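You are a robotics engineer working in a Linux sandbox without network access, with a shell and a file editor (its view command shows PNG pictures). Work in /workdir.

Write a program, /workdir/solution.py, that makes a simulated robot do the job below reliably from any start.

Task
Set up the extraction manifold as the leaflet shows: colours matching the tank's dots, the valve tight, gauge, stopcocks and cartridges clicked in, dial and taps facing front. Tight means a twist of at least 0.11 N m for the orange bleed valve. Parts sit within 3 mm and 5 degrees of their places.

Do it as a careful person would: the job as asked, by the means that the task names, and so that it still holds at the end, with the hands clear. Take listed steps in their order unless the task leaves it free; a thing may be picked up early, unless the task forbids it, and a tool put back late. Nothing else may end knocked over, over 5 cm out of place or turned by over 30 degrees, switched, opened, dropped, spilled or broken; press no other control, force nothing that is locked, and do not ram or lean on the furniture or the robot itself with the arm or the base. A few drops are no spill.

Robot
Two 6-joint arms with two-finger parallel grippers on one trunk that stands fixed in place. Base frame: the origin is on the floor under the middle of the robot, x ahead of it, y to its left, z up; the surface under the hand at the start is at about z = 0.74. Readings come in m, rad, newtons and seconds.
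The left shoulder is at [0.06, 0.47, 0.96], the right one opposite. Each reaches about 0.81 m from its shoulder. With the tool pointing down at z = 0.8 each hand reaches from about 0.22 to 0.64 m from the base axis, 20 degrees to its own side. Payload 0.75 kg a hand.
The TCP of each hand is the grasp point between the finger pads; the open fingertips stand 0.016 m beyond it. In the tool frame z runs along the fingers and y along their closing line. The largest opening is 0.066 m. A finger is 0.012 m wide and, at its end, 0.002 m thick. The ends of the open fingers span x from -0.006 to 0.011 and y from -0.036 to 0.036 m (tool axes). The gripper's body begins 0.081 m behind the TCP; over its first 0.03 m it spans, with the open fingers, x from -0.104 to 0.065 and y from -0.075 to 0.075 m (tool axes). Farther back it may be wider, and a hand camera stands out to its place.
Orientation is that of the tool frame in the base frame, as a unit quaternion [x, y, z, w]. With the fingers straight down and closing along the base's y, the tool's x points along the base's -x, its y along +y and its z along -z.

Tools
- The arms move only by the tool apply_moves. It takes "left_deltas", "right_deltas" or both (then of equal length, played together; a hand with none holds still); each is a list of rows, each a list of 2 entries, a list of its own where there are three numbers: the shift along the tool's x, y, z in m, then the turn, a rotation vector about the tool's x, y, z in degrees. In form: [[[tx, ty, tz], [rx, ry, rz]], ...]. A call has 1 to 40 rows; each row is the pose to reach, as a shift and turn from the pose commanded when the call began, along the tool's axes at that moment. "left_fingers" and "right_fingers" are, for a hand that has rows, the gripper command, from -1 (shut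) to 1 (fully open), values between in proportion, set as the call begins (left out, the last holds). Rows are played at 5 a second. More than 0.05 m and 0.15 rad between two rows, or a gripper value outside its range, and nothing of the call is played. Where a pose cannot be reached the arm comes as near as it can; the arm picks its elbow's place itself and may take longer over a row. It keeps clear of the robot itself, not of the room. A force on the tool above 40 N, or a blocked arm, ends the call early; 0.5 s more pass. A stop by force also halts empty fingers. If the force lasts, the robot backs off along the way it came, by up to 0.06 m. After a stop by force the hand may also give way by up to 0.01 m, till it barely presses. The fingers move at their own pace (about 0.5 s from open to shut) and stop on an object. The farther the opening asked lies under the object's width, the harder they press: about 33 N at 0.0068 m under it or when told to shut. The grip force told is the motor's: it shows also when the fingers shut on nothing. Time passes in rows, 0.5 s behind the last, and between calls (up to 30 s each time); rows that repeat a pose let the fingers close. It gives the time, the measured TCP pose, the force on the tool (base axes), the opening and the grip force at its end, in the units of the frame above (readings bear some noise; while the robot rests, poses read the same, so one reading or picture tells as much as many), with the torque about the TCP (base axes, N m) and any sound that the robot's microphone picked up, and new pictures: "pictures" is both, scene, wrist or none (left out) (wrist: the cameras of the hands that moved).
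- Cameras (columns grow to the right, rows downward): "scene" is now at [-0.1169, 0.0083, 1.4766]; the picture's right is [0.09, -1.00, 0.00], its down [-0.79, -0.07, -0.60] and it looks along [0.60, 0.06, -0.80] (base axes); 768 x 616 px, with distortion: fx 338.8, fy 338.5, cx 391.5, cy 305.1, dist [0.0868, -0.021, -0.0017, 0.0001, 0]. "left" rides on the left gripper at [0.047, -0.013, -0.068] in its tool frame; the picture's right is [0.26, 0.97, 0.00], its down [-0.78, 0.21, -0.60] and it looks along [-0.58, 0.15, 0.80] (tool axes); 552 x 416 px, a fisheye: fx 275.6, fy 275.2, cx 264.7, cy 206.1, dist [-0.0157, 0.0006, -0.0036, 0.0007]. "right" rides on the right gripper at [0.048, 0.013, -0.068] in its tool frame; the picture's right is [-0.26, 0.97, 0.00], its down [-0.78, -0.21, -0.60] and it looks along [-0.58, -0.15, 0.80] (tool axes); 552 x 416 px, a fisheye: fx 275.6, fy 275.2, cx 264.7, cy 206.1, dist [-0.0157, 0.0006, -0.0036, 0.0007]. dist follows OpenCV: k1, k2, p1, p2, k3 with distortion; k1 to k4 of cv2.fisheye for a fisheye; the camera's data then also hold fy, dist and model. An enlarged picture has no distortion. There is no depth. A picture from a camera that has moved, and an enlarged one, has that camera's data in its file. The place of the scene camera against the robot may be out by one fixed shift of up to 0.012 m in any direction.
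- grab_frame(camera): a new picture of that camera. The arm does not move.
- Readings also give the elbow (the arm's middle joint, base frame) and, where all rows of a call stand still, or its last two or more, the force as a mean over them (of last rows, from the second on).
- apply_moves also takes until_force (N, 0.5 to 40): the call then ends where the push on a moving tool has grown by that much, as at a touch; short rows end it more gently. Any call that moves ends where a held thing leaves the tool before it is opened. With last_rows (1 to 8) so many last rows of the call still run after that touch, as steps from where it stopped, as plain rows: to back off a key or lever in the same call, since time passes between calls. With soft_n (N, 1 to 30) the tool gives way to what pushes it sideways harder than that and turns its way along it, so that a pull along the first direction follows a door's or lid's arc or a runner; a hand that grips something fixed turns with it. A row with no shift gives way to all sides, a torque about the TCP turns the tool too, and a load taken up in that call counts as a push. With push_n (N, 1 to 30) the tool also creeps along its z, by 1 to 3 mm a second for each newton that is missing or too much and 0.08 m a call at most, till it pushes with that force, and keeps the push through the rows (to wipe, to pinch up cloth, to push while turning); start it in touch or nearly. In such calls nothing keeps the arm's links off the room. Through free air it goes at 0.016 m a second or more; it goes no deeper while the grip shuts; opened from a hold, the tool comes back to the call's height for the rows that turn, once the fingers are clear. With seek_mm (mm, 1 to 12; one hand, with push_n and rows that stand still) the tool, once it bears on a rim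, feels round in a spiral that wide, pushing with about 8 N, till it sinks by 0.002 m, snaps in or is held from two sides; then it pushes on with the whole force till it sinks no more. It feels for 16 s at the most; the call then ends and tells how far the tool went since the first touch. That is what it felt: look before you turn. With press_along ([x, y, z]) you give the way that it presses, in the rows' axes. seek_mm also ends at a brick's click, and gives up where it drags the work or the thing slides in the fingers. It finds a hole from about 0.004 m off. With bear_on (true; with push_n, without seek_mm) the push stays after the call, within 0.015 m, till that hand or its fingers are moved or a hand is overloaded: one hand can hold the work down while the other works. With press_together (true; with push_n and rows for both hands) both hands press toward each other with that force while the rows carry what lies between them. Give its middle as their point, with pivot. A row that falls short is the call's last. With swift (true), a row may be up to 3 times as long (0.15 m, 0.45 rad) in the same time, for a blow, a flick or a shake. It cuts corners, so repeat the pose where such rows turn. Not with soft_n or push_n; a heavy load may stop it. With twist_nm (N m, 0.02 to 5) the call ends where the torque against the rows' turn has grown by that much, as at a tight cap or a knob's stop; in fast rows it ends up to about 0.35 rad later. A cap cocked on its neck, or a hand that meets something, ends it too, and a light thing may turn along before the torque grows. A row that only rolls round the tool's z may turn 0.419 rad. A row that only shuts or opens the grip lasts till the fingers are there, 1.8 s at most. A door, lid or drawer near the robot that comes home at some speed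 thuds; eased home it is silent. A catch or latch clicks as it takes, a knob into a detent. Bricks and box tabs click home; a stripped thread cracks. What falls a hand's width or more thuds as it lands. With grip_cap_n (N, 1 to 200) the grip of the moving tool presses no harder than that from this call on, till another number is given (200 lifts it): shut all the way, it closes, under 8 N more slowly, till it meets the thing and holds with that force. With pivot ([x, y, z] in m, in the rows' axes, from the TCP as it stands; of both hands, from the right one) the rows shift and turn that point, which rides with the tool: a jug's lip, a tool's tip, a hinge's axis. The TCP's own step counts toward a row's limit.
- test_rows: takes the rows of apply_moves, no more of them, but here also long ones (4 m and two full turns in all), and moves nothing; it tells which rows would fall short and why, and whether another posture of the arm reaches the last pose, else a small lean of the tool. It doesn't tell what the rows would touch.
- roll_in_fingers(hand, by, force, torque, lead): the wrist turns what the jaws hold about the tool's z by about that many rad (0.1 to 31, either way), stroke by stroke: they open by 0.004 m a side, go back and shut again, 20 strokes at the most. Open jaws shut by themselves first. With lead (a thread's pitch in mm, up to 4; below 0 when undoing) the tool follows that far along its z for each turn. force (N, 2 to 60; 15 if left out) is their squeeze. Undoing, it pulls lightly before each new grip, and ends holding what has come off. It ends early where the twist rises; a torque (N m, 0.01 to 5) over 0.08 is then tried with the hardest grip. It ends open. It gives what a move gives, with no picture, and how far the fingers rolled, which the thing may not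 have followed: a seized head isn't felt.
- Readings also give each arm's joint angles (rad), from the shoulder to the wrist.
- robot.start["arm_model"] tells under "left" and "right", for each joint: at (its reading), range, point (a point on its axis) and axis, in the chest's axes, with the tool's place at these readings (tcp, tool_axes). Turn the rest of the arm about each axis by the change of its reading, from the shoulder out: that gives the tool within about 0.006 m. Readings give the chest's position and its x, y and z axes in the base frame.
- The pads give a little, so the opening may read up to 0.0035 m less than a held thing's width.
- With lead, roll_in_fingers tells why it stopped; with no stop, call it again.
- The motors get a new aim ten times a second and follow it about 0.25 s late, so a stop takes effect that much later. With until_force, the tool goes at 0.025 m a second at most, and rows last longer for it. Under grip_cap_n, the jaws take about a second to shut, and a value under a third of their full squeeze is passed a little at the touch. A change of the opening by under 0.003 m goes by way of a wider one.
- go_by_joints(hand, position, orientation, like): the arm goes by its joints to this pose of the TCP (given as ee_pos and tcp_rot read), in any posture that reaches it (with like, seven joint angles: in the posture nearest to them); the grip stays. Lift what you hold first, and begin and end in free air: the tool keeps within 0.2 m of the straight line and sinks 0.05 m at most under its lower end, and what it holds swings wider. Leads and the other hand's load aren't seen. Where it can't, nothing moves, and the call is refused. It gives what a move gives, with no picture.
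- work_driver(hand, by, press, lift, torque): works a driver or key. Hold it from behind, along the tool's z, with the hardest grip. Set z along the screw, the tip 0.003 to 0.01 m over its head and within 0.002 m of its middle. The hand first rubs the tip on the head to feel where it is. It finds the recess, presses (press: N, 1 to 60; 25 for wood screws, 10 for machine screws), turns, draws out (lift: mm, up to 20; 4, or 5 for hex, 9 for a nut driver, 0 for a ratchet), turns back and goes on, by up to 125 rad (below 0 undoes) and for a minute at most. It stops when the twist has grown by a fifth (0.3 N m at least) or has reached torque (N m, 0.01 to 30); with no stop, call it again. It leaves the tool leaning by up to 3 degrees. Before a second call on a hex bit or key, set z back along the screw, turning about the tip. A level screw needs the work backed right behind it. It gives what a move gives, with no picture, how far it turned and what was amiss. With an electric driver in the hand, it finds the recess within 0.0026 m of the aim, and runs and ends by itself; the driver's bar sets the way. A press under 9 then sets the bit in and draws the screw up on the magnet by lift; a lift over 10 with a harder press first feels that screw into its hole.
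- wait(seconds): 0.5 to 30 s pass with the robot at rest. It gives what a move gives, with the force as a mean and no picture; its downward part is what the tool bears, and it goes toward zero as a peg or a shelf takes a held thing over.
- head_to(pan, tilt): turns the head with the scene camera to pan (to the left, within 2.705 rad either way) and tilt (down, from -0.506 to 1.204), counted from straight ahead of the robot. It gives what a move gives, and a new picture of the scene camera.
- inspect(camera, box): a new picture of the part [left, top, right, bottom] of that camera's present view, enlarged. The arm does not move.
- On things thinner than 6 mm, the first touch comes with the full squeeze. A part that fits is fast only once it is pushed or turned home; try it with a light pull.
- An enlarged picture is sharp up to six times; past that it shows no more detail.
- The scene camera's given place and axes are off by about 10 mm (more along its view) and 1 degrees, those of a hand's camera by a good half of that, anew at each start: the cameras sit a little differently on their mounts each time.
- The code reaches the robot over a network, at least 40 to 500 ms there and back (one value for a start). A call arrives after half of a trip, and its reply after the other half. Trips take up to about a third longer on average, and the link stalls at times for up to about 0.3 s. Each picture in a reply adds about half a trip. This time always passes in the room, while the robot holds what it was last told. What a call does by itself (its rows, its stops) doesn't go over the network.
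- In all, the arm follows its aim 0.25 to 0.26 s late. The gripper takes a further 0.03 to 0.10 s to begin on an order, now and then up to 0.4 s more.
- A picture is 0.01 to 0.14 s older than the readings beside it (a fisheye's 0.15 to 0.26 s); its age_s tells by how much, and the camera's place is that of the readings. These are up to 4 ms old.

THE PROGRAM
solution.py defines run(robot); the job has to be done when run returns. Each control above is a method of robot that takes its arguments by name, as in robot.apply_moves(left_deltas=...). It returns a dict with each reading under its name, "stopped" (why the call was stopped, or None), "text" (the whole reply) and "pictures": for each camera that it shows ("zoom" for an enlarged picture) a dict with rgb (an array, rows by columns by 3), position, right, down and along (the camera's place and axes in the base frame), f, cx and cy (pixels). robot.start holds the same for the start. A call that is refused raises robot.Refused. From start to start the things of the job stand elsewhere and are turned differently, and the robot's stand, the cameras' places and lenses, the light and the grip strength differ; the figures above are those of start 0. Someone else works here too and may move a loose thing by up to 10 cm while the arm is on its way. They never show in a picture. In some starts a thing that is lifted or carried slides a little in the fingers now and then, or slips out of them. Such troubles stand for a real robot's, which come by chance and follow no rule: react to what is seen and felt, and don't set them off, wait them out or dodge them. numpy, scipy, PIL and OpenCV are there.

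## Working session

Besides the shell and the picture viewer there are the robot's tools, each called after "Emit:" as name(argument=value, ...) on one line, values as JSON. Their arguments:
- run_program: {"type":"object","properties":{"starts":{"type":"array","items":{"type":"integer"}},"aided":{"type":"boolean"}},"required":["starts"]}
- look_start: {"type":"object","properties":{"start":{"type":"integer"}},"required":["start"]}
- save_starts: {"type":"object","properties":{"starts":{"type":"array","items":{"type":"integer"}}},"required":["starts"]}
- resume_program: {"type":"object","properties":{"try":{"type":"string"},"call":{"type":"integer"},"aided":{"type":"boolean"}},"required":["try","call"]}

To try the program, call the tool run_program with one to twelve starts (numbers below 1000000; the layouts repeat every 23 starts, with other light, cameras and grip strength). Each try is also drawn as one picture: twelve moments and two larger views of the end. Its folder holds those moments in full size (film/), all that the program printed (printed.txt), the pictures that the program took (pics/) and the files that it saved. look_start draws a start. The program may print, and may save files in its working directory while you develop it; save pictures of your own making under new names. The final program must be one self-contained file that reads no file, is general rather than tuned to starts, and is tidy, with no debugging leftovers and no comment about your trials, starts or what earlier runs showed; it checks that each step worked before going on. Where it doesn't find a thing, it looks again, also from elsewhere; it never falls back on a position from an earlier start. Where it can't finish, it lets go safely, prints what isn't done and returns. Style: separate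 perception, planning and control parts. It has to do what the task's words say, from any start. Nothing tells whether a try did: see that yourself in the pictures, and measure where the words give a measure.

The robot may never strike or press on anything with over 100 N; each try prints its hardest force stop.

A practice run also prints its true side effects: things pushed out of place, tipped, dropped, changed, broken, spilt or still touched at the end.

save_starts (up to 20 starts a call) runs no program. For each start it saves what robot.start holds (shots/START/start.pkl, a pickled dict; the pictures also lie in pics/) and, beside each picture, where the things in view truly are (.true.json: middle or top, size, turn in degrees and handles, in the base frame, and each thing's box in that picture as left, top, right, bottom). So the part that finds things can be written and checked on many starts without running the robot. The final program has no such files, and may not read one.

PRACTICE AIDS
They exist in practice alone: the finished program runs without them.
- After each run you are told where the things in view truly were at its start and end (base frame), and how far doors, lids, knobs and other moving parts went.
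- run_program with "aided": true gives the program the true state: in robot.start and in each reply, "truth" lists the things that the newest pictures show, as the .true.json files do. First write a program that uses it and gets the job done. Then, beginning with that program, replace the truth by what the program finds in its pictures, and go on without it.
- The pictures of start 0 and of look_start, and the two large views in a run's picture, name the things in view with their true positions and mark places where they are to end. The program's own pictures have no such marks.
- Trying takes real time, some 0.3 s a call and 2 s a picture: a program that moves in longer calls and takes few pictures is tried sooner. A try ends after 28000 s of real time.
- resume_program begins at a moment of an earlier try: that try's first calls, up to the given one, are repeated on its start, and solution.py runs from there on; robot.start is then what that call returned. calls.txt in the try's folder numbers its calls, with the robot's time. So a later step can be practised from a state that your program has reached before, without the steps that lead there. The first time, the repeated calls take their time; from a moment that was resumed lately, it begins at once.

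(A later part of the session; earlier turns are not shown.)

```bash
cd /workdir; ls; ls dev dev/src; wc -l dev/src/*.py; cat solution.py | head -120
```

```text
dev
mosaics
pics
runs
shots
solution.py
start0
dev:
__pycache__
ed.py
fake.py
lg
lib.py
mont.py
old
ortho.py
shapecal.py
showlog.py
src
t_find.py
t_plan.py
tp
truth.py
x3.py
x4.py

dev/src:
__pycache__
a_geom.py
b_solid.py
c_things.py
d_fit.py
d_search.py
e1_arm.py
e2_eyes.py
f_world.py
f_zfind.py
g_plan.py
h_hand.py
i_job.py
   181 dev/src/a_geom.py
   148 dev/src/b_solid.py
   218 dev/src/c_things.py
   418 dev/src/d_fit.py
    98 dev/src/d_search.py
    72 dev/src/e1_arm.py
    36 dev/src/e2_eyes.py
   167 dev/src/f_world.py
   165 dev/src/f_zfind.py
   296 dev/src/g_plan.py
   174 dev/src/h_hand.py
   426 dev/src/i_job.py
  2399 total
import sys; sys.path.insert(0,'/workdir/dev')
from x4 import *
old=Fitter.place
Job.ORDER=('lid','stopcock','cartridge')
Fitter.HOVER=4*MM
st=World.study
World.study=lambda s,*a,**k: st(s,*a,**{**k,'least':0.3})
lg=Planner.leg
VAR={'red':(42,200),'yellow':(18,200),'green':(42,5),'blue':(18,5)}
def leg(s,part):
    if part.kind.name=='cartridge':
        h=np.array([apply(g,FINGERTIP-EZ*Kind.DEPTH)[2] for g in part.kind.grasps])/MM
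        part.kind.costs=np.where(abs(h-VAR[part.name.split()[0]][0])<3,0,4.)
    return lg(s,part)
Planner.leg=leg
def place(s,part,leg):
    if not leg.final or part.kind.name!='cartridge': return old(s,part,leg)
    w=s.world; hand=s.hands[leg.side]; a=hand.arm; k=part.name.split()[0]; cock=w.carrier(part)[0]
    tool_at=s.bring(part,leg); T0=tool_at(0); out=[]
    def say(tag,r):
        h=re.findall('heard: (.*)',r['text']); out.append('%s %s%s'%(tag,((a.tool.world-T0)[:3,3]/MM).round(1),' '+h[0].upper() if h else '')); return h[0] if h else ''
    def show():
        w.eyes.zoom(leg.side,np.vstack([cock.points(),part.points()]),5*MM)
        log('   C',' | '.join(out),'=>',truths(k)); out.clear()
    if VAR[k][1]<200: say('cap',hand.grip(0,grip_cap_n=VAR[k][1]))
    for cycle in range(6):
        say('down',hand.stroke(hand.angles_for(tool_at(1.5*MM)),free=False))
        if cycle%2:
            for f in (2,3,4,6):
                if 'snap' in say('p%d'%f,hand.press(f)): break
        else:
            for d in (-1,-3,-5,-7):
                if 'snap' in say('s%d'%d,hand.stroke(hand.angles_for(tool_at(d*MM)),free=False)): break
        show()
        if cycle<5:
            say('up',hand.stroke(hand.angles_for(tool_at(4.5*MM)),free=False)); show()
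    part.fast=True; s.let_go(part,leg); show(); hand.grip(a.width,grip_cap_n=200)
Fitter.place=place
def run(robot):
    go(robot)
```

```bash
cd /workdir; cat dev/src/i_job.py
```

```text
class Mover:
    """Takes the hands from place to place. While one works, the other waits at its side."""

    def __init__(self, link, planner):
        self.planner, self.world, self.parked = planner, planner.world, set()
        self.hands = {side: Hand(link, arm) for side, arm in self.world.arms.items()}

    def go(self, side, T, **options):
        hand = self.hands[side]
        if not hand.exact:
            hand.stroke(hand.arm.angles)
        path = self.planner.way(side, hand.angles_for(T))
        if path is None:
            raise Mishap('no free way was found')
        self.parked.discard(side)
        hand.follow(path, **options)

    def park(self, *sides):
        for side in sides:
            if side not in self.parked:
                self.go(side, pose([0.27, 0.42 * SIDES[side], 1.03], leaning(0, 0.15)))
                self.parked.add(side)

    def travel(self, side, T, **options):
        self.park(*(other for other in SIDES if other != side))
        self.go(side, T, **options)

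    def peer(self, side, point, distance, heading, lean):
        """Bring a hand's camera to look at a point, leaning more if need be. False where it cannot."""
        arm = self.world.arms[side]
        for more in (0, 0.15, 0.3, 0.45):
            R = leaning(heading, lean + more)
            T = pose(point - R @ (arm.camera.local[:3, 3] + unit([-0.12, 0, 1]) * distance), R)
            goal = arm.angles_for(T)
            if arm.chain.room(goal) > 0.08 and self.planner.gap(side, T) > 15 * MM and self.planner.way(side, goal):
                self.travel(side, T, rest=1)
                return True
        return False

    def get_clear(self, side):
        """From wherever a mishap left it, take a hand up and to its side."""
        hand, load = self.hands[side], self.world.load(side)
        if load and hand.arm.width < 1.5 * MM:
            self.world.lose(load)
        if self.world.load(side):
            hand.shift(EZ * float(np.clip(self.world.tank.world[2, 3] + 0.15 - load.points()[:, 2].min(), 0, load.kind.rise)))
        else:
            hand.grip(min(hand.arm.width + 8 * MM, WIDEST), grip_cap_n=200)
            hand.shift(-hand.arm.tool.world[:3, 2] * 35 * MM)
        hand.shift(EZ * 40 * MM)
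        self.park(side)


class Scout:
    """Gets to know the room and the robot's own errors, and seeks what is lost."""

    def __init__(self, link, mover):
        self.link, self.mover, self.world, self.finder = link, mover, mover.world, Finder(mover.world)

    def prepare(self):
        world, eyes = self.world, self.world.eyes
        self.mover.park(*SIDES)
        picture = self.link.call('head_to', pan=0.0, tilt=0.88)['pictures']['scene']
        world.put(world.camera, camera_pose(picture), spread((9, 9, 18), 0.7))
        eyes.balances['scene'] = eyes.zoom('scene', Finder.FIELD).balance([world.table])
        self.finder.chart_table()
        self.finder.survey()
        for side, hand in self.mover.hands.items():
            eyes.balances[side] = eyes.zoom(side, Finder.FIELD * [1, 0.25, 1] + EY * 0.3 * SIDES[side]).balance(world.scenery())
            for opening in (16 * MM, WIDEST):
                hand.grip(opening)
                world.study_fingers(side)
        if not world.tank.found:
            self.search(world.tank)
        for side in SIDES:
            self.calibrate(side)
        self.mover.park(*SIDES)
        self.finder.chart_table()
        world.back.state, world.back.parent = world.back.world, None

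    def calibrate(self, side):
        """Look at known things from several postures, so that the arm's offsets come out."""
        world, s = self.world, SIDES[side]
        near = [thing for thing in ([world.mat, *world.of_kind('rack'), *world.of_kind('lid')] if s > 0 else [world.tray]) if thing.found]
        near = min(near, key=lambda thing: norm(thing.middle() - world.arms[side].chain.shoulder), default=world.tank)
        for target, offset, distance, heading, lean in ((world.tank, (0, s * 0.05, 0.09), 0.25, -0.6, 0.6),
                                                        (world.tank, (0, s * 0.1, 0.09), 0.22, -1.3, 0.5),
                                                        (near, (0, 0, 0.06), 0.25, 0.2, 0.3)):
            if self.mover.peer(side, target.world[:3, 3] + offset, distance, s * heading, lean):
                upright = [part for part in world.parts.values() if part.found and part is not target and part.world[2, 2] > 0.9]
                world.study([target], [side], besides=upright * (target is near), least=0.45)

    def search(self, thing):
        """Look for a lost thing with the hands' cameras: where it was last, then all over the table."""
        world = self.world
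        spots = [np.array([x, y, TABLE_TOP + 0.03]) for x in (0.36, 0.5, 0.64) for y in (-0.42, -0.21, 0, 0.21, 0.42)]
        for spot in sorted(spots, key=lambda spot: norm(spot - thing.world[:3, 3])):
            side = 'left' if spot[1] > 0 else 'right'
            outward = spot - world.arms[side].chain.shoulder
            if self.mover.peer(side, spot, 0.32, math.atan2(outward[1], outward[0]), 0.1):
                self.finder.find_lost(side, spot + 0.13 * np.array([[-1, -1, 0], [-1, 1, 0], [1, -1, 0], [1, 1, 0]]))
            if thing.found:
                return
        raise Mishap('it is not found')


class Fitter:
    """What the hands do with a part. Each step raises a Mishap where it does not work."""

    HOVER, WATCH = 2.5 * MM, 14 * MM
    KNOB_OPENING, KNOB_GRIP, PITCH, TIGHT = 34 * MM, 15, 1 * MM, 0.11

    def __init__(self, mover, finder):
        self.mover, self.world, self.planner, self.hands, self.finder = mover, mover.world, mover.planner, mover.hands, finder
        self.attempt = None

    def approach(self, part, leg):
        """Bring the hand over a part and look at it. False where it lies otherwise than was planned for."""
        world, hand, planned = self.world, self.hands[leg.side], part.world @ leg.grasp
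        self.attempt = leg.side, planned
        watch = shifted(planned, leg.taking.back + EZ * 20 * MM)
        if hand.chain.room(hand.arm.angles_for(watch)) < 0.02:
            watch = shifted(planned, leg.taking.back)
        self.mover.travel(leg.side, watch, rest=1, **hand.fingers(leg.taking.opening))
        near = [thing for thing in (world.tank, world.tray) if thing.found and Obstacles([thing]).gaps(part.points()).min() < 15 * MM]
        cases = [{part: part.slid(0.3, 1)}, {part: part.slid(5, 10)}]
        trusted = part.sure or part.world[2, 2] > 0.9
        if not (trusted and world.study([part], [leg.side], cases=cases, besides=near, least=0.45 if part.sure or part.bulky else 0.55)):
            view = not part.bulky and world.eyes.zoom(leg.side, part.points(), 30 * MM)
            if not (view and self.finder.pin(part, view, view.project(apply(part.world, part.shape.heart(part.paint))))):
                world.lose(part)
                raise Mishap('it is not seen where it was')
        first, part.sure = not part.sure, True
        step, cost = step_between(planned, part.world @ leg.grasp), leg.taking.cost
        leg.taking = self.planner.leaving(leg.side, part, part.world @ leg.grasp, part.world, leg.width)
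        as_planned = norm(step[:3]) < 6 * MM and norm(step[3:]) < 0.12 and leg.taking and leg.taking.cost < cost + 1
        return as_planned and not (first and self.in_seat(part))

    def grasp(self, part, leg):
        hand = self.hands[leg.side]
        if abs(hand.arm.width - leg.taking.opening) > 2 * MM:
            hand.grip(leg.taking.opening)
        hand.arrive(part.world @ leg.grasp, leg.taking.back)
        hand.grip(0, grip_cap_n=200)
        if abs(hand.arm.width + PAD_GIVE - leg.width) > 2.5 * MM:
            part.sure = False
            raise Mishap('the fingers did not shut on it')
        self.world.belief.attach(part, hand.arm.tool)

    def take(self, part, leg):
        lift = part.kind.rise if self.world.misfit(part)[0] < 20 * MM else 0
        self.grasp(part, leg)
        part.fast = False
        self.hands[leg.side].shift(EZ * max(lift, Planner.LIFT), rest=1)
        self.look_in_hand(part, [leg.side])

    def look_in_hand(self, part, cameras, carrier=None, mouth=None, slip=1.0):
        """See how the part sits in the fingers and, if one is given, where its carrier is."""
        targets = [part, carrier] if carrier else [part]
        cases = [{part: part.slipped(amount)} for amount in (slip, 4, 9)]
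        if carrier:
            cases = [{**case, carrier: carrier.slid(0.3, 0.1)} for case in cases]
            cases.append({part: part.slipped(slip), carrier: carrier.slid(6, 2)})
        aim = part.points() if mouth is None else np.vstack([part.points(), mouth])
        part.sure = self.world.study(targets, cameras, aim, cases)
        if not part.sure:
            raise Mishap('it is not seen in the fingers, or its seat is not')

    def bring(self, part, leg):
        """Carry the part until it hovers exactly over its target. Gives the tool's pose for each height over that."""
        world, hand, kind = self.world, self.hands[leg.side], part.kind
        carrier = world.carrier(part)[0] if leg.final else None
        local = inv(carrier.world) @ leg.target if carrier else None
        depth, rise = (kind.depth, kind.rise) if carrier else (0, 30 * MM)

        def target(height=0.0):
            return shifted(carrier.world @ local if carrier else leg.target, EZ * height)

        def tool_at(height):
            return target(height) @ inv(part.local)

        def look(slip):
            mouth = apply(target(), [[0, 0, depth], [0, 0, depth - 8 * MM]])
            self.look_in_hand(part, [leg.side, 'scene'] if carrier else [leg.side], carrier, mouth, slip)

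        self.attempt = leg.side, tool_at(0)
        self.mover.travel(leg.side, tool_at(rise))
        if rise > depth + self.WATCH + 20 * MM:
            hand.follow(hand.line(tool_at(depth + self.WATCH + 10 * MM)))
        hand.arrive(tool_at(depth + self.WATCH), EZ * 10 * MM)
        look(1.0)
        leaving = self.planner.leaving(leg.side, part, tool_at(leg.drop), target(leg.drop), leg.width)
        if not leaving or leaving.cost > 6:
            raise Mishap('there is no room for the hand as it holds the part')
        for attempt in range(5):
            hand.arrive(tool_at(depth + self.HOVER), EZ * 10 * MM)
            if attempt == 0 and carrier:
                look(0.2)
            if norm((inv(target()) @ part.world)[:2, 3] if carrier else (part.world - target())[:2, 3]) < 0.5 * MM:
                break
        return tool_at

    @staticmethod
    def lower(hand, tool_at, drop=0.0):
        """Let the part down until it bears lightly, or has only its drop to go. Gives how far short of that it stays."""
        def height():
            return hand.arm.tool.world[2, 3] - tool_at(drop)[2, 3]

        aim, step = height(), 8 * MM
        while aim > (0 if drop else -5 * MM) and height() - aim < (3.5 if aim >= 0 else 1.5) * MM:
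            aim, step = max(aim - step, 0) if aim > 0 else aim - 1.7 * MM, 14 * MM
            hand.stroke(hand.angles_for(tool_at(drop + aim)), free=False)
        return height()

    def place(self, part, leg):
        hand = self.hands[leg.side]
        tool_at = self.bring(part, leg)
        if leg.final and part.kind.clicks:
            part.fast = 'snap' in hand.press(9, seek_mm=2.5)['text']
            if not part.fast:
                raise Mishap('it did not click')
        elif part.name == 'valve' and leg.final:
            if self.lower(hand, tool_at) > 7.5 * MM:
                hand.arrive(tool_at(part.kind.depth + self.HOVER), EZ * 10 * MM)
                hand.press(8, seek_mm=2.5)
            if hand.arm.tool.world[2, 3] - tool_at(0)[2, 3] > 7.5 * MM:
                raise Mishap('it did not go down')
        elif self.lower(hand, tool_at, leg.drop) > 4 * MM:
            raise Mishap('it did not go down')
        self.let_go(part, leg)

    def let_go(self, part, leg):
        world, hand = self.world, self.hands[leg.side]
        carrier = world.carrier(part)[0]
        world.belief.attach(part, None)
        access = self.planner.leaving(leg.side, part, hand.arm.tool.world, part.world, leg.width)
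        access = access or Access(leg.width + 6 * MM, EZ * Planner.BACK, 0)
        hand.grip(access.opening)
        if leg.drop:
            part.state = shifted(part.state, EZ * (leg.target - part.state)[2, 3])
        hand.shift(access.back, rest=1)
        cases = [{part: part.moved(part.world, shift, turn)} for shift, turn in ((1, 2), (4, 8))]
        if leg.final:
            cases = [{**case, carrier: carrier.slid(0.7, 0.3)} for case in cases]
        if not world.study([part], [leg.side, 'scene'], cases=cases, besides=[carrier] * leg.final):
            world.lose(part)
            raise Mishap('it did not stay where it was put')

    def in_seat(self, part):
        """Whether the part is in its seat, though it may be turned there, or not be home."""
        aside, above, tilt, _ = self.world.misfit(part)
        slack = 2 if part.fast else 1
        return aside < slack * 2.2 * MM and abs(above) < (7 if part.name == 'valve' else slack * 2.5) * MM and tilt < slack * 4.5 * DEG

    def straighten(self, part, leg):
        """Turn a part in its seat until it faces the front."""
        hand = self.hands[leg.side]
        self.grasp(part, leg)
        for _ in range(2):
            about = pose(part.world[:3, 3])
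            hand.stroke(hand.angles_for(about @ pose(rotation=rot_z(-self.world.misfit(part)[3])) @ inv(about) @ hand.arm.tool.world))
        self.let_go(part, leg)

    def tighten(self, valve):
        """Turn the valve down stroke by stroke. The grip is light, so that it slips soon after the valve is tight."""
        world = self.world
        side, arc = self.planner.swing(valve, self.KNOB_OPENING)
        if side is None or len(arc) < 6:
            raise Mishap('there is no room to turn it')
        hand, stroke = self.hands[side], (len(arc) - 2) * 5 / 360
        self.attempt = None

        def look():
            cases = [{world.tank: world.tank.slid(shift, shift / 3), valve: valve.moved(valve.world, (0.3, 0.3, 2), 1)} for shift in (1, 6)]
            if not world.study([valve, world.tank], [side, 'scene'], valve.points(), cases):
                world.lose(valve)
                raise Mishap('it is not seen in its port')
            return world.misfit(valve)[1]

        def sweep():
            reply = hand.follow(hand.angles_for(origin @ arc[1::2]), rest=3)
            along = hand.arm.tool.world[:3, 2]
            return reply[f'{side}_wrist_torque'] @ along / along[2]

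        world.belief.attach(valve, world.tank)
        self.mover.travel(side, shifted(pose(valve.world[:3, 3]) @ arc[0], EZ * 30 * MM), rest=1, **hand.fingers(self.KNOB_OPENING))
        left = float(np.clip(look(), 0, 4.5 * MM))
        origin = pose(world.seat(valve)[:3, 3] + EZ * (left - MM))
        hand.arrive(origin @ arc[0], EZ * 30 * MM)
        twists = []
        while len(twists) < (left / self.PITCH + 2.5) / stroke + 3 and not valve.fast:
            hand.grip(0, grip_cap_n=self.KNOB_GRIP)
            if abs(hand.arm.width + PAD_GIVE - valve.kind.widths[0]) > 3 * MM:
                raise Mishap('the fingers did not shut on it')
            twists.append(sweep())
            hand.grip(self.KNOB_OPENING, grip_cap_n=200)
            valve.fast = len(twists) > 2 and min(twists[-3:]) > self.TIGHT + 0.03 and np.mean(twists[-3:]) > self.TIGHT + 0.08
            origin[2, 3] = max(origin[2, 3] - stroke * self.PITCH, world.seat(valve)[2, 3] - MM)
            hand.follow(hand.angles_for(origin @ arc[-3:1:-2]))
            hand.stroke(hand.angles_for(origin @ arc[0]))
        hand.shift(EZ * 30 * MM, rest=1)
        valve.fast = look() < 1.5 * MM and valve.fast
        if not valve.fast:
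            raise Mishap('it did not get tight')

    def put_away(self, part):
        """Set a held part down gently on the free table, and leave it there."""
        side, T = self.world.holder(part), self.planner.aside(part)
        hand = self.hands[side]
        if T is not None:
            self.mover.travel(side, T)
        hand.press(2)
        self.world.lose(part)
        self.mover.get_clear(side)


# ======================================================================================
# The job
# ======================================================================================


class Job:
    """Fits the parts in the leaflet's order. Each step is chosen by the part's state, so that a mishap is made good."""

    ORDER = ('valve', 'gauge', 'rack', 'tube', 'lid', 'stopcock', 'cartridge')
    MISHAPS, STEPS = 5, 30

    def __init__(self, robot):
        link = Link(robot)
        self.world = World(link)
        self.planner = Planner(self.world)
        self.mover = Mover(link, self.planner)
        self.scout = Scout(link, self.mover)
        self.fitter = Fitter(self.mover, self.scout.finder)

    def step(self, part):
        world, fitter = self.world, self.fitter
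        if not part.found:
            return self.scout.search(part)
        held = world.holder(part)
        there = not held and part.sure and fitter.in_seat(part)
        if there and part.name == 'valve' and not part.fast:
            return fitter.tighten(part)
        home = there and (part.fast or not part.kind.clicks)
        if home and abs(world.misfit(part)[3]) < 3 * DEG:
            return world.accept(part)
        leg = self.planner.leg(part)
        if leg is None:
            raise Mishap('no way to grasp and place it was found')
        if held:
            fitter.place(part, leg)
        elif fitter.approach(part, leg):
            if home and part.fast:
                fitter.straighten(part, leg)
            else:
                fitter.take(part, leg)
                fitter.place(part, leg)
        return None

    def recover(self, part, again):
        """After a mishap: clear the view, and find out where everything is. Again tells that it was not the first."""
        world = self.world
        if self.fitter.attempt:
            part.shunned.append(self.fitter.attempt)
        self.fitter.attempt = None
        was_near = world.misfit(part)[0] < 20 * MM
        for side in SIDES:
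            if side not in self.mover.parked:
                self.mover.get_clear(side)
        if world.holder(part) and again and not part.sure:
            self.fitter.put_away(part)
        if was_near and not part.found:
            self.scout.finder.try_seat(part)
        self.scout.finder.review()

    def install(self, part):
        mishaps, upset = 0, False
        for _ in range(self.STEPS):
            try:
                if upset:
                    self.recover(part, mishaps > 1)
                    upset = False
                if mishaps < self.MISHAPS:
                    self.step(part)
            except Mishap as mishap:
                print(f'{part.name}: {mishap}')
                mishaps, upset = mishaps + 1, True
            if part.seated or mishaps >= self.MISHAPS + 3 * upset:
                break
        if not part.seated:
            self.withdraw()

    def withdraw(self):
        """Put down what is held, and take the hands to their sides."""
        for side, _ in itertools.product(SIDES, range(5)):
            try:
                if self.world.load(side):
                    self.fitter.put_away(self.world.load(side))
                self.mover.park(side)
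            except Mishap as mishap:
                print(f'{side} hand: {mishap}')

    def work(self):
        self.scout.prepare()
        for name in self.ORDER:
            parts = self.planner.order(self.world.of_kind(name))
            for part in parts + parts:
                if not part.seated:
                    self.install(part)
            if not all(part.seated for part in parts):
                return

    def run(self):
        try:
            self.work()
        except (Mishap, np.linalg.LinAlgError) as mishap:
            print(f'Stopped: {mishap}')
        self.withdraw()
        undone = [part.name for part in self.world.parts.values() if not part.seated]
        print('Not done: ' + ', '.join(undone) if undone else 'The manifold is set up.')


def run(robot):
    Job(robot).run()
```

```bash
cd /workdir; cat dev/src/h_hand.py; cat dev/src/c_things.py
```

```text
# ======================================================================================
# Control
# ======================================================================================


class Mishap(Exception):
    """A step did not work."""


class Link:
    """Passes calls to the robot and keeps the arms' readings up to date."""

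    def __init__(self, robot):
        self.robot, self.arms = robot, []

    def call(self, name, **arguments):
        try:
            reply = getattr(self.robot, name)(**arguments)
        except self.robot.Refused as refusal:
            raise Mishap(f'the robot refused: {refusal}') from None
        for arm in self.arms:
            if f'{arm.side}_ee_pos' in reply:
                arm.read(reply)
        return reply


class Hand:
    """Moves one arm.

    A joint follows its command only once that leads it by enough to overcome weight and friction. The lead is learnt,
    and a pose is met exactly by a last stroke in which every joint turns.
    """

    ROW_SHIFT, ROW_TURN = 0.04, 0.13
    LEAST = np.array([6, 8, 9, 11, 12, 10]) * 1e-3
    SCATTER = spread(0.25, 0.13)
    UNSURE = np.diag(np.tile([1.0, 3.5, 2.5, 1.5, 2.0, 1.0], 2) * 1e-3) ** 2

    def __init__(self, link, arm):
        self.link, self.arm, self.side, self.chain = link, arm, arm.side, arm.chain
        self.command, self.exact = arm.angles.copy(), False
        self.learnt, self.doubt = np.zeros(12), self.UNSURE.copy()
        self.habit = np.ones(6)

    def lead(self, q, way):
        """By how much the commands must lead joints that arrive at these angles turning this way (-1, 0 or 1 each)."""
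        points, _, tool = self.chain.links(q)
        lever = math.hypot(*(0.3 * points[2] + 0.5 * points[3] + 0.2 * tool[:3, 3] - points[1])[:2])
        weight = 1e-3 * np.array([0, -3 - 45 * lever, -7, 0, -1, 0]) + self.learnt[:6]
        friction = 1e-3 * np.array([2.6, 3 + 40 * lever, 8, 3.5, 4, 3]) + self.learnt[6:]
        return weight + way * friction

    def way_to(self, q):
        return np.sign(q - self.arm.angles) * (np.abs(q - self.arm.angles) > self.LEAST / 4)

    def stroke(self, q, free=True):
        """A short move to these joint readings. The lead is learnt from it if it is through free air."""
        before, way = self.arm.angles, self.way_to(q)
        command = q + self.lead(q, way)
        T = self.chain.forward(command)
        reply = self.link.call('go_by_joints', hand=self.side, position=T[:3, 3].tolist(),
                               orientation=Rotation.from_matrix(T[:3, :3]).as_quat().tolist(),
                               like=np.insert(command, 2, 0.0).tolist())
        self.command, self.exact = command, True
        self.heed(reply)
        turned = way * (self.arm.angles - before) > self.LEAST / 2
        if free and turned.any() and np.abs(q - self.arm.angles).max() < 0.04:
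            slope = np.hstack([np.eye(6), np.diag(way)])[turned]
            back = np.linalg.inv(self.chain.jacobian(q))[turned]
            noise = back @ self.SCATTER @ back.T
            gain = self.doubt @ slope.T @ np.linalg.inv(slope @ self.doubt @ slope.T + noise)
            self.learnt += gain @ (q - self.arm.angles)[turned]
            self.doubt += 0.002 * self.UNSURE - gain @ slope @ self.doubt
        return reply

    def run_up(self, goal, start):
        """The start, moved so that every joint turns well on the way to the goal, but the tool strays as little as can be."""
        need = goal - start
        ways = np.array(list(itertools.product(*[[np.sign(n)] if abs(n) > least else [-1, 1] for n, least in zip(need, self.LEAST)])))
        turns = ways * np.maximum(ways * need, 1.5 * self.LEAST)
        stray = np.linalg.norm((turns - need) @ self.chain.jacobian(goal)[:3].T, axis=1)
        best = np.argmin(stray + 0.7 * MM * (ways != self.habit).sum(1))
        self.habit = ways[best]
        return goal - turns[best]

    def angles_for(self, T):
        q = self.arm.angles_for(T)
        if np.min(self.chain.room(q)) < 0.005:
            raise Mishap('it is out of reach')
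        return q

    def arrive(self, T, back):
        """Bring the tool exactly to a pose nearby, by a run-up that begins so far back."""
        goal = self.angles_for(T)
        self.stroke(self.run_up(goal, self.angles_for(shifted(T, back))))
        self.stroke(goal)

    def play(self, commands, **options):
        """One call through these joint commands."""
        origin = self.chain.forward(self.command)
        steps = [step_between(origin, self.chain.forward(q)) for q in commands]
        rows = [[step[:3].tolist(), (step[3:] / DEG).tolist()] for step in steps]
        reply = self.link.call('apply_moves', **{f'{self.side}_deltas': rows}, **options)
        self.command = commands[-1].copy()
        self.heed(reply, 'push_n' in options)
        return reply

    def heed(self, reply, pressing=False):
        """After a stop the robot holds where it is. Only a pressing hand is meant to be stopped."""
        if reply['stopped'] or pressing:
            self.command, self.exact = self.arm.angles.copy(), False
            if not pressing:
                raise Mishap(reply['stopped'])

    def rows_through(self, aims, pace=1.0):
        """Joint commands, one for each row, that go through the aims."""
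        commands = [self.command]
        for aim in aims:
            count = 1
            while True:
                rows = np.linspace(commands[-1], aim, count + 1)
                poses = [self.chain.forward(row) for row in rows]
                size = max(max(norm(s[:3]) / self.ROW_SHIFT, norm(s[3:]) / self.ROW_TURN)
                           for s in map(step_between, poses, poses[1:])) / pace
                if size <= 1:
                    break
                count = max(count + 1, math.ceil(count * size))
            commands += list(rows[1:])
        return commands[1:]

    def follow(self, path, pace=1.0, rest=0, **options):
        """Take the joint readings through the path."""
        aims, q = [], self.arm.angles
        for goal in path:
            way = np.sign(goal - q) * (np.abs(goal - q) > self.LEAST / 4)
            if not aims and np.abs(q + self.lead(q, way) - self.command).max() > 0.015:
                aims.append(q + self.lead(q, 0.7 * way))
            aims.append(goal + self.lead(goal, way))
            q = goal
        travel = min(1.0, norm(q - self.arm.angles) / 1.5)
        self.doubt = (1 - travel) * self.doubt + travel * self.UNSURE / 2
        commands = self.rows_through(aims, pace)
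        commands += commands[-1:] * rest
        for k in range(0, len(commands), 30):
            reply = self.play(commands[k:k + 30], **options)
        return reply

    def line(self, T, spacing=12 * MM):
        """Joint angles along the straight way from the tool's pose to this one."""
        here = self.arm.tool.world
        step = step_between(here, T)
        count = max(1, math.ceil(max(norm(step[:3]) / spacing, norm(step[3:]) / 0.1)))
        return self.angles_for(np.array([nudged(here, step * k / count) for k in range(1, count + 1)]))

    def shift(self, way, **options):
        """Move the tool in a straight line, as far of the way as it reaches."""
        for share in (1, 0.7, 0.4, 0.2):
            T = shifted(self.arm.tool.world, share * way)
            if self.chain.room(self.arm.angles_for(T)) > 0.01:
                return self.follow(self.line(T), **options)
        return None

    def press(self, force, **options):
        """Let the robot creep straight down until it presses with the force."""
        along = -self.arm.tool.world[2, :3]
        return self.play([self.command] * 3, push_n=force, press_along=along.tolist(), **options)

    def fingers(self, opening):
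        return {f'{self.side}_fingers': float(np.clip(2 * opening / WIDEST - 1, -1, 1))}

    def grip(self, opening, **options):
        return self.play([self.command] * 3, **self.fingers(opening), **options)


# The things of the job. Each stands on the origin of its frame, with its front toward -x.

TABLE_TOP = 0.74
BOARD = 10 * MM
SEATS = {RED: 82, YELLOW: 41, GREEN: -41, BLUE: -82}
PORT_Y, PORT_TOP = 158, 52.2
TANK_FLOOR, RIM = 14, 112
RACK_FLOOR, RACK_TOP = 3, 40
LID_SKIRT, LID_PLATE, LID_PORT = 6.5, 16.5, 23.7
STOPCOCK_TOP = 30.8
TUBE_ROW, CARTRIDGE_ROW, FITTING_ROW, STOPCOCK_ROW = 89.5, 29.8, -29.8, -89.5
COLUMNS = (81, 27, -27, -81)


def tank_shape():
    s = Shape()
    s.box((-55.6, 55.6), (-181.7, 181.7), (0, 7.1), WHITE, TOP_EDGES)
    s.box((-44, 44), (-109, 109), (7, TANK_FLOOR), UNKNOWN, NO_EDGES)
    for k in (-1, 1):
        s.box((-18.7, 18.7), (k * 115, k * 178.6), (7, 39.6), WHITE, TOP_EDGES)
        s.post(0, k * PORT_Y, (39.6, PORT_TOP), 8.3, BRASS, 4.6)
        s.box((k * 44.1, k * 49.8), (-114.8, 114.8), (RIM - 0.1, RIM), MINT, TOP_EDGES)
        s.box((-49.8, 49.8), (k * 109.2, k * 114.8), (RIM - 0.1, RIM), MINT, TOP_EDGES)
        s.box((k * 44, k * 50), (-115, 115), (7, RIM), GLASS)
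        s.box((-50, 50), (k * 109, k * 115), (7, RIM), GLASS)
    s.rod((18, -PORT_Y, 22), (42, -PORT_Y, 22), 4, BRASS, traced=NO_EDGES)
    for colour, y in SEATS.items():
        s.rod((-50.3, y, 96), (-50.5, y, 96), 8.99, colour, traced=TOP_EDGES)
    return s.done()


def tray_shape():
    s = Shape()
    s.box((-122.9, 115.8), (-114.7, 114.7), (-6.7, 0), GREY)
    for y in COLUMNS:
        s.post(TUBE_ROW, y, (0, 27.6), 13, GREY, 8.7, TOP_EDGES)
        s.post(CARTRIDGE_ROW, y, (0, 27.5), 13, GREY, 8.6, NO_EDGES)
        s.post(STOPCOCK_ROW, y, (0, 7), 7, GREY, 3.4, NO_EDGES)
    for y in (-54, 54):
        s.post(FITTING_ROW, y, (0, 11), 8.5, GREY, 4.6, NO_EDGES)
    return s.done()


def mat_shape():
    s = Shape()
    s.box((-120, 120), (-125, 125), (-6.7, 0), GREY)
    return s.done()


def slab_shape(x, y, z, paint):
    s = Shape()
    s.box(x, y, z, paint, NO_EDGES)
    return s.done()


def rack_shape(_):
    s = Shape()
    s.box((-41, 41), (-105.9, 105.9), (0, RACK_FLOOR), WHITE, TOP_EDGES)
    s.box((-22, 22), (-106, 106), (RACK_TOP - 3, RACK_TOP), WHITE, TOP_EDGES)
    for k in (-1, 1):
        s.box((-20, 20), (k * 100, k * 103), (RACK_FLOOR, RACK_TOP - 3), UNKNOWN, NO_EDGES)
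    for y in SEATS.values():
        s.post(0, y, (RACK_TOP, RACK_TOP + 0.05), 8.8, HOLE, traced=TOP_EDGES)
        s.post(0, y, (RACK_FLOOR, 11), 11.5, UNKNOWN, traced=NO_EDGES)
    s.post(0, 0, (RACK_FLOOR, RACK_TOP - 3), 4, UNKNOWN, traced=NO_EDGES)
    s.post(0, 0, (RACK_TOP, 87.5), 7.8, BLACK)
    return s.done()


def lid_shape(_):
    s = Shape()
    s.box((-43, 43), (-108, 108), (0, LID_SKIRT), UNKNOWN, NO_EDGES)
    s.box((-52, 52), (-117.5, 117.5), (LID_SKIRT, LID_PLATE), WHITE, TOP_EDGES)
    for colour, y in SEATS.items():
        s.post(0, y, (LID_PLATE, LID_PLATE + 0.2), 13.45, colour, traced=TOP_EDGES)
        s.post(0, y, (LID_PLATE, LID_PORT), 6.1, WHITE, 3.1)
    s.post(0, 0, (LID_PLATE, 25.8), 7.8, BLACK)
    s.post(0, 0, (25.8, 43.9), 10.8, BLACK)
    return s.done()


def tube_shape(colour):
    s = Shape()
    s.post(0, 0, (0, 75), 7.95, GLASS)
    s.post(0, 0, (52.5, 71.3), 8.02, colour, 8)
    return s.done()


def stopcock_shape(colour):
    s = Shape()
    s.post(0, 0, (0, 6.8), 2.5, colour)
    s.post(0, 0, (6.8, STOPCOCK_TOP), 5.9, colour, 4.0)
    s.rod((-8.2, 0, 14.8), (6.7, 0, 14.8), 3.8, WHITE)
    s.box((-14.9, -8.2), (-1.3, 1.3), (9.0, 20.6), WHITE)
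    return s.done()


def cartridge_shape(colour):
    s = Shape()
    s.post(0, 0, (0, 9), 2.5, WHITE)
    s.post(0, 0, (9, 46.5), 7.7, WHITE)
    s.post(0, 0, (46.5, 70.8), 7.7, UNKNOWN, traced=NO_EDGES)
    s.post(0, 0, (46.5, 66.2), 7.8, colour)
    s.post(0, 0, (70.8, 72), 10.45, colour, 6.5)
    return s.done()


def gauge_shape(_):
    s = Shape()
    s.post(0, 0, (0, 11), 4, BRASS)
    s.post(0, 0, (11, 19), 6.5, BRASS)
    s.rod((9, 0, 39.5), (-10.5, 0, 39.5), 20.75, BLACK)
    s.rod((-10.5, 0, 39.5), (-10.55, 0, 39.5), 18.5, WHITE, traced=TOP_EDGES)
    return s.done()


def valve_shape(_):
    s = Shape()
    s.post(0, 0, (0, 4.7), 4, GLASS)
    s.post(0, 0, (4.7, 11), 3.9, BRASS)
    s.post(0, 0, (11, 17.7), 6.5, BRASS)
    s.post(0, 0, (17.7, 28), 12.85, ORANGE)
    s.post(0, 0, (28, 30.4), 11.5, ORANGE, traced=NO_EDGES)
    s.post(0, 0, (30.4, 30.45), 11.5, LIT_ORANGE, traced=TOP_EDGES)
    return s.done()


# The hand, in the tool's frame. A finger's frame lies at its side of the opening.

FINGERTIP = np.array([3.5, 0, 16]) * MM
WIDEST = 66 * MM
PAD_GIVE = 1.2 * MM


def finger_shape(side):
    sections = [(16, (-1.5, 8.5), (-0.1, 1.4)), (-25, (-17, 16.4), (4.2, 19.8)), (-40, (-23.5, 21), (5.7, 25.5)),
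                (-48, (-28, 30), (6.5, 28)), (-72, (-28, 30), (7, 28))]
    s = Shape()
    for k, (front, back) in enumerate(zip(sections, sections[1:])):
        s.block([(xs[i], side * ys[j], z) for i in (0, 1) for j in (0, 1) for z, xs, ys in (back, front)],
                ROBOT, NO_EDGES if k else ALL_EDGES)
    return s.done()


def palm_shape(side):
    s = Shape()
    s.box((-24, 26), (-77, 77), (-99, -72), ROBOT, NO_EDGES)
    s.box((-40, 18), (-45, 45), (-135, -85), ROBOT, NO_EDGES)
    s.box((-114, -40), (-23, 23), (-136, -95), ROBOT, NO_EDGES)
    s.box((26, 66), (side * 1, -side * 27), (-92, -68), GLASS)
    s.rod((0, 0, -135), (0, 0, -225), 40, ROBOT, traced=NO_EDGES)
    return s.done()


def limb_shape(length):
    s = Shape()
    s.post(0, 0, (-30, length), 45, ROBOT, traced=NO_EDGES)
    return s.done()


class Kind:
    """A kind of loose part: how it can be held, how it can lie, and how it goes to its seat.

    A hold is a height, the width there, the headings that it allows (None: any) and a cost. A rest is a tilt and a
    spin, in degrees. The part enters its seat by its depth, and is clear of all around the seat at its rise. Where the
    hand has no room to take it all the way down, it may slide down by itself by one of its drops.
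    """

    HEADINGS = np.arange(0, 360, 15)
    DEPTH, SHALLOW = 5 * MM, 3 * MM

    def __init__(self, name, shape, paint, holds, rests, yaws, depth, rise, drops=(0,)):
        self.name, self.shape, self.paint, self.yaws = name, shape, paint, np.array(yaws) * DEG
        self.round = len(yaws) == len(self.HEADINGS)
        self.rests = [rot_y(tilt * DEG) @ rot_z(spin * DEG) for tilt, spin in rests]
        self.depth, self.rise, self.drops = depth * MM, rise * MM, np.array(drops) * MM
        self.bulky = len(rests) == 1
        self.clicks = name in ('gauge', 'stopcock', 'cartridge')
        self.elbow = {'lid': (1.25, 0.95), 'rack': (1.1, 0.7)}.get(name, (0.95, 0.45))
        self.lean_to_see = (32 if name == 'valve' else 14) * DEG
        leans = np.r_[-20:21:10, 25:56:5] if self.bulky else np.r_[-130:-59:15, -50:51:10, 60:136:15]
        skin, finger = shape(RED).skin(1.5 * MM if not self.bulky else 6 * MM), finger_shape(1)
        found = []
        for height, width, headings, cost in holds:
            for lean in leans * DEG:
                fits = None
                for heading in np.array(self.HEADINGS if headings is None else headings) * DEG:
                    R = leaning(heading, lean)
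                    grasp = pose(EZ * height * MM - R @ (FINGERTIP - EZ * (self.DEPTH if abs(lean) < 1 else self.SHALLOW)), R)
                    if fits is None or not self.round:
                        points = apply(inv(grasp), skin)
                        points[:, 1] = np.abs(points[:, 1]) - width * MM / 2
                        points = points[points[:, 1] > 0]
                        fits = not len(points) or finger.distance(points).min() > -0.3 * MM
                    if fits:
                        found.append((grasp, width * MM, cost))
        self.grasps, self.widths, self.costs = (np.array(column) for column in zip(*found))


def make_kinds():
    any_yaw, upright = Kind.HEADINGS, (0, 0)
    kinds = [
        Kind('valve', valve_shape, ORANGE, [(24, 25.6, None, 0)], [upright, (63, 0), (90, 0), (180, 0)], any_yaw, 11, 25),
        Kind('gauge', gauge_shape, BLACK, [(39, 42, (0, 180), 0), (44, 20.7, (90, 270), 0.3)],
             [upright, (90, 0), (90, 180), (63, 90), (63, 270)], [0], 11, 25),
        Kind('rack', rack_shape, WHITE, [(76, 15.4, None, 0), (81, 15.4, None, 0.3)], [upright], [0, 180],
             RIM - TANK_FLOOR, 110, (0, 4)),
        Kind('tube', tube_shape, None, [(68, 16, None, 0), (55, 16, None, 0.3), (38, 16, None, 0.6)],
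             [upright, (90, 0)], any_yaw, RACK_TOP - RACK_FLOOR, 105, (0, 7, 14, 21, 27)),
        Kind('lid', lid_shape, WHITE, [(36, 21.6, None, 0)], [upright], [0], LID_SKIRT, 25),
        Kind('stopcock', stopcock_shape, None, [(25, 12, None, 0), (27.5, 12, None, 0.4), (16, 12, (0, 180), 0.3)],
             [upright, (90, 108), (90, 252), (90, 54), (90, 306), (90, 0)], [0], 6.4, 22),
        Kind('cartridge', cartridge_shape, None,
             [(42, 15.4, None, 0), (58, 15.7, None, 0.2), (26, 15.4, None, 0.1), (18, 15.4, None, 0.5), (12, 15.4, None, 1)],
             [upright, (88, 0), (180, 0)], any_yaw, 7, 22)]
    return {kind.name: kind for kind in kinds}
```

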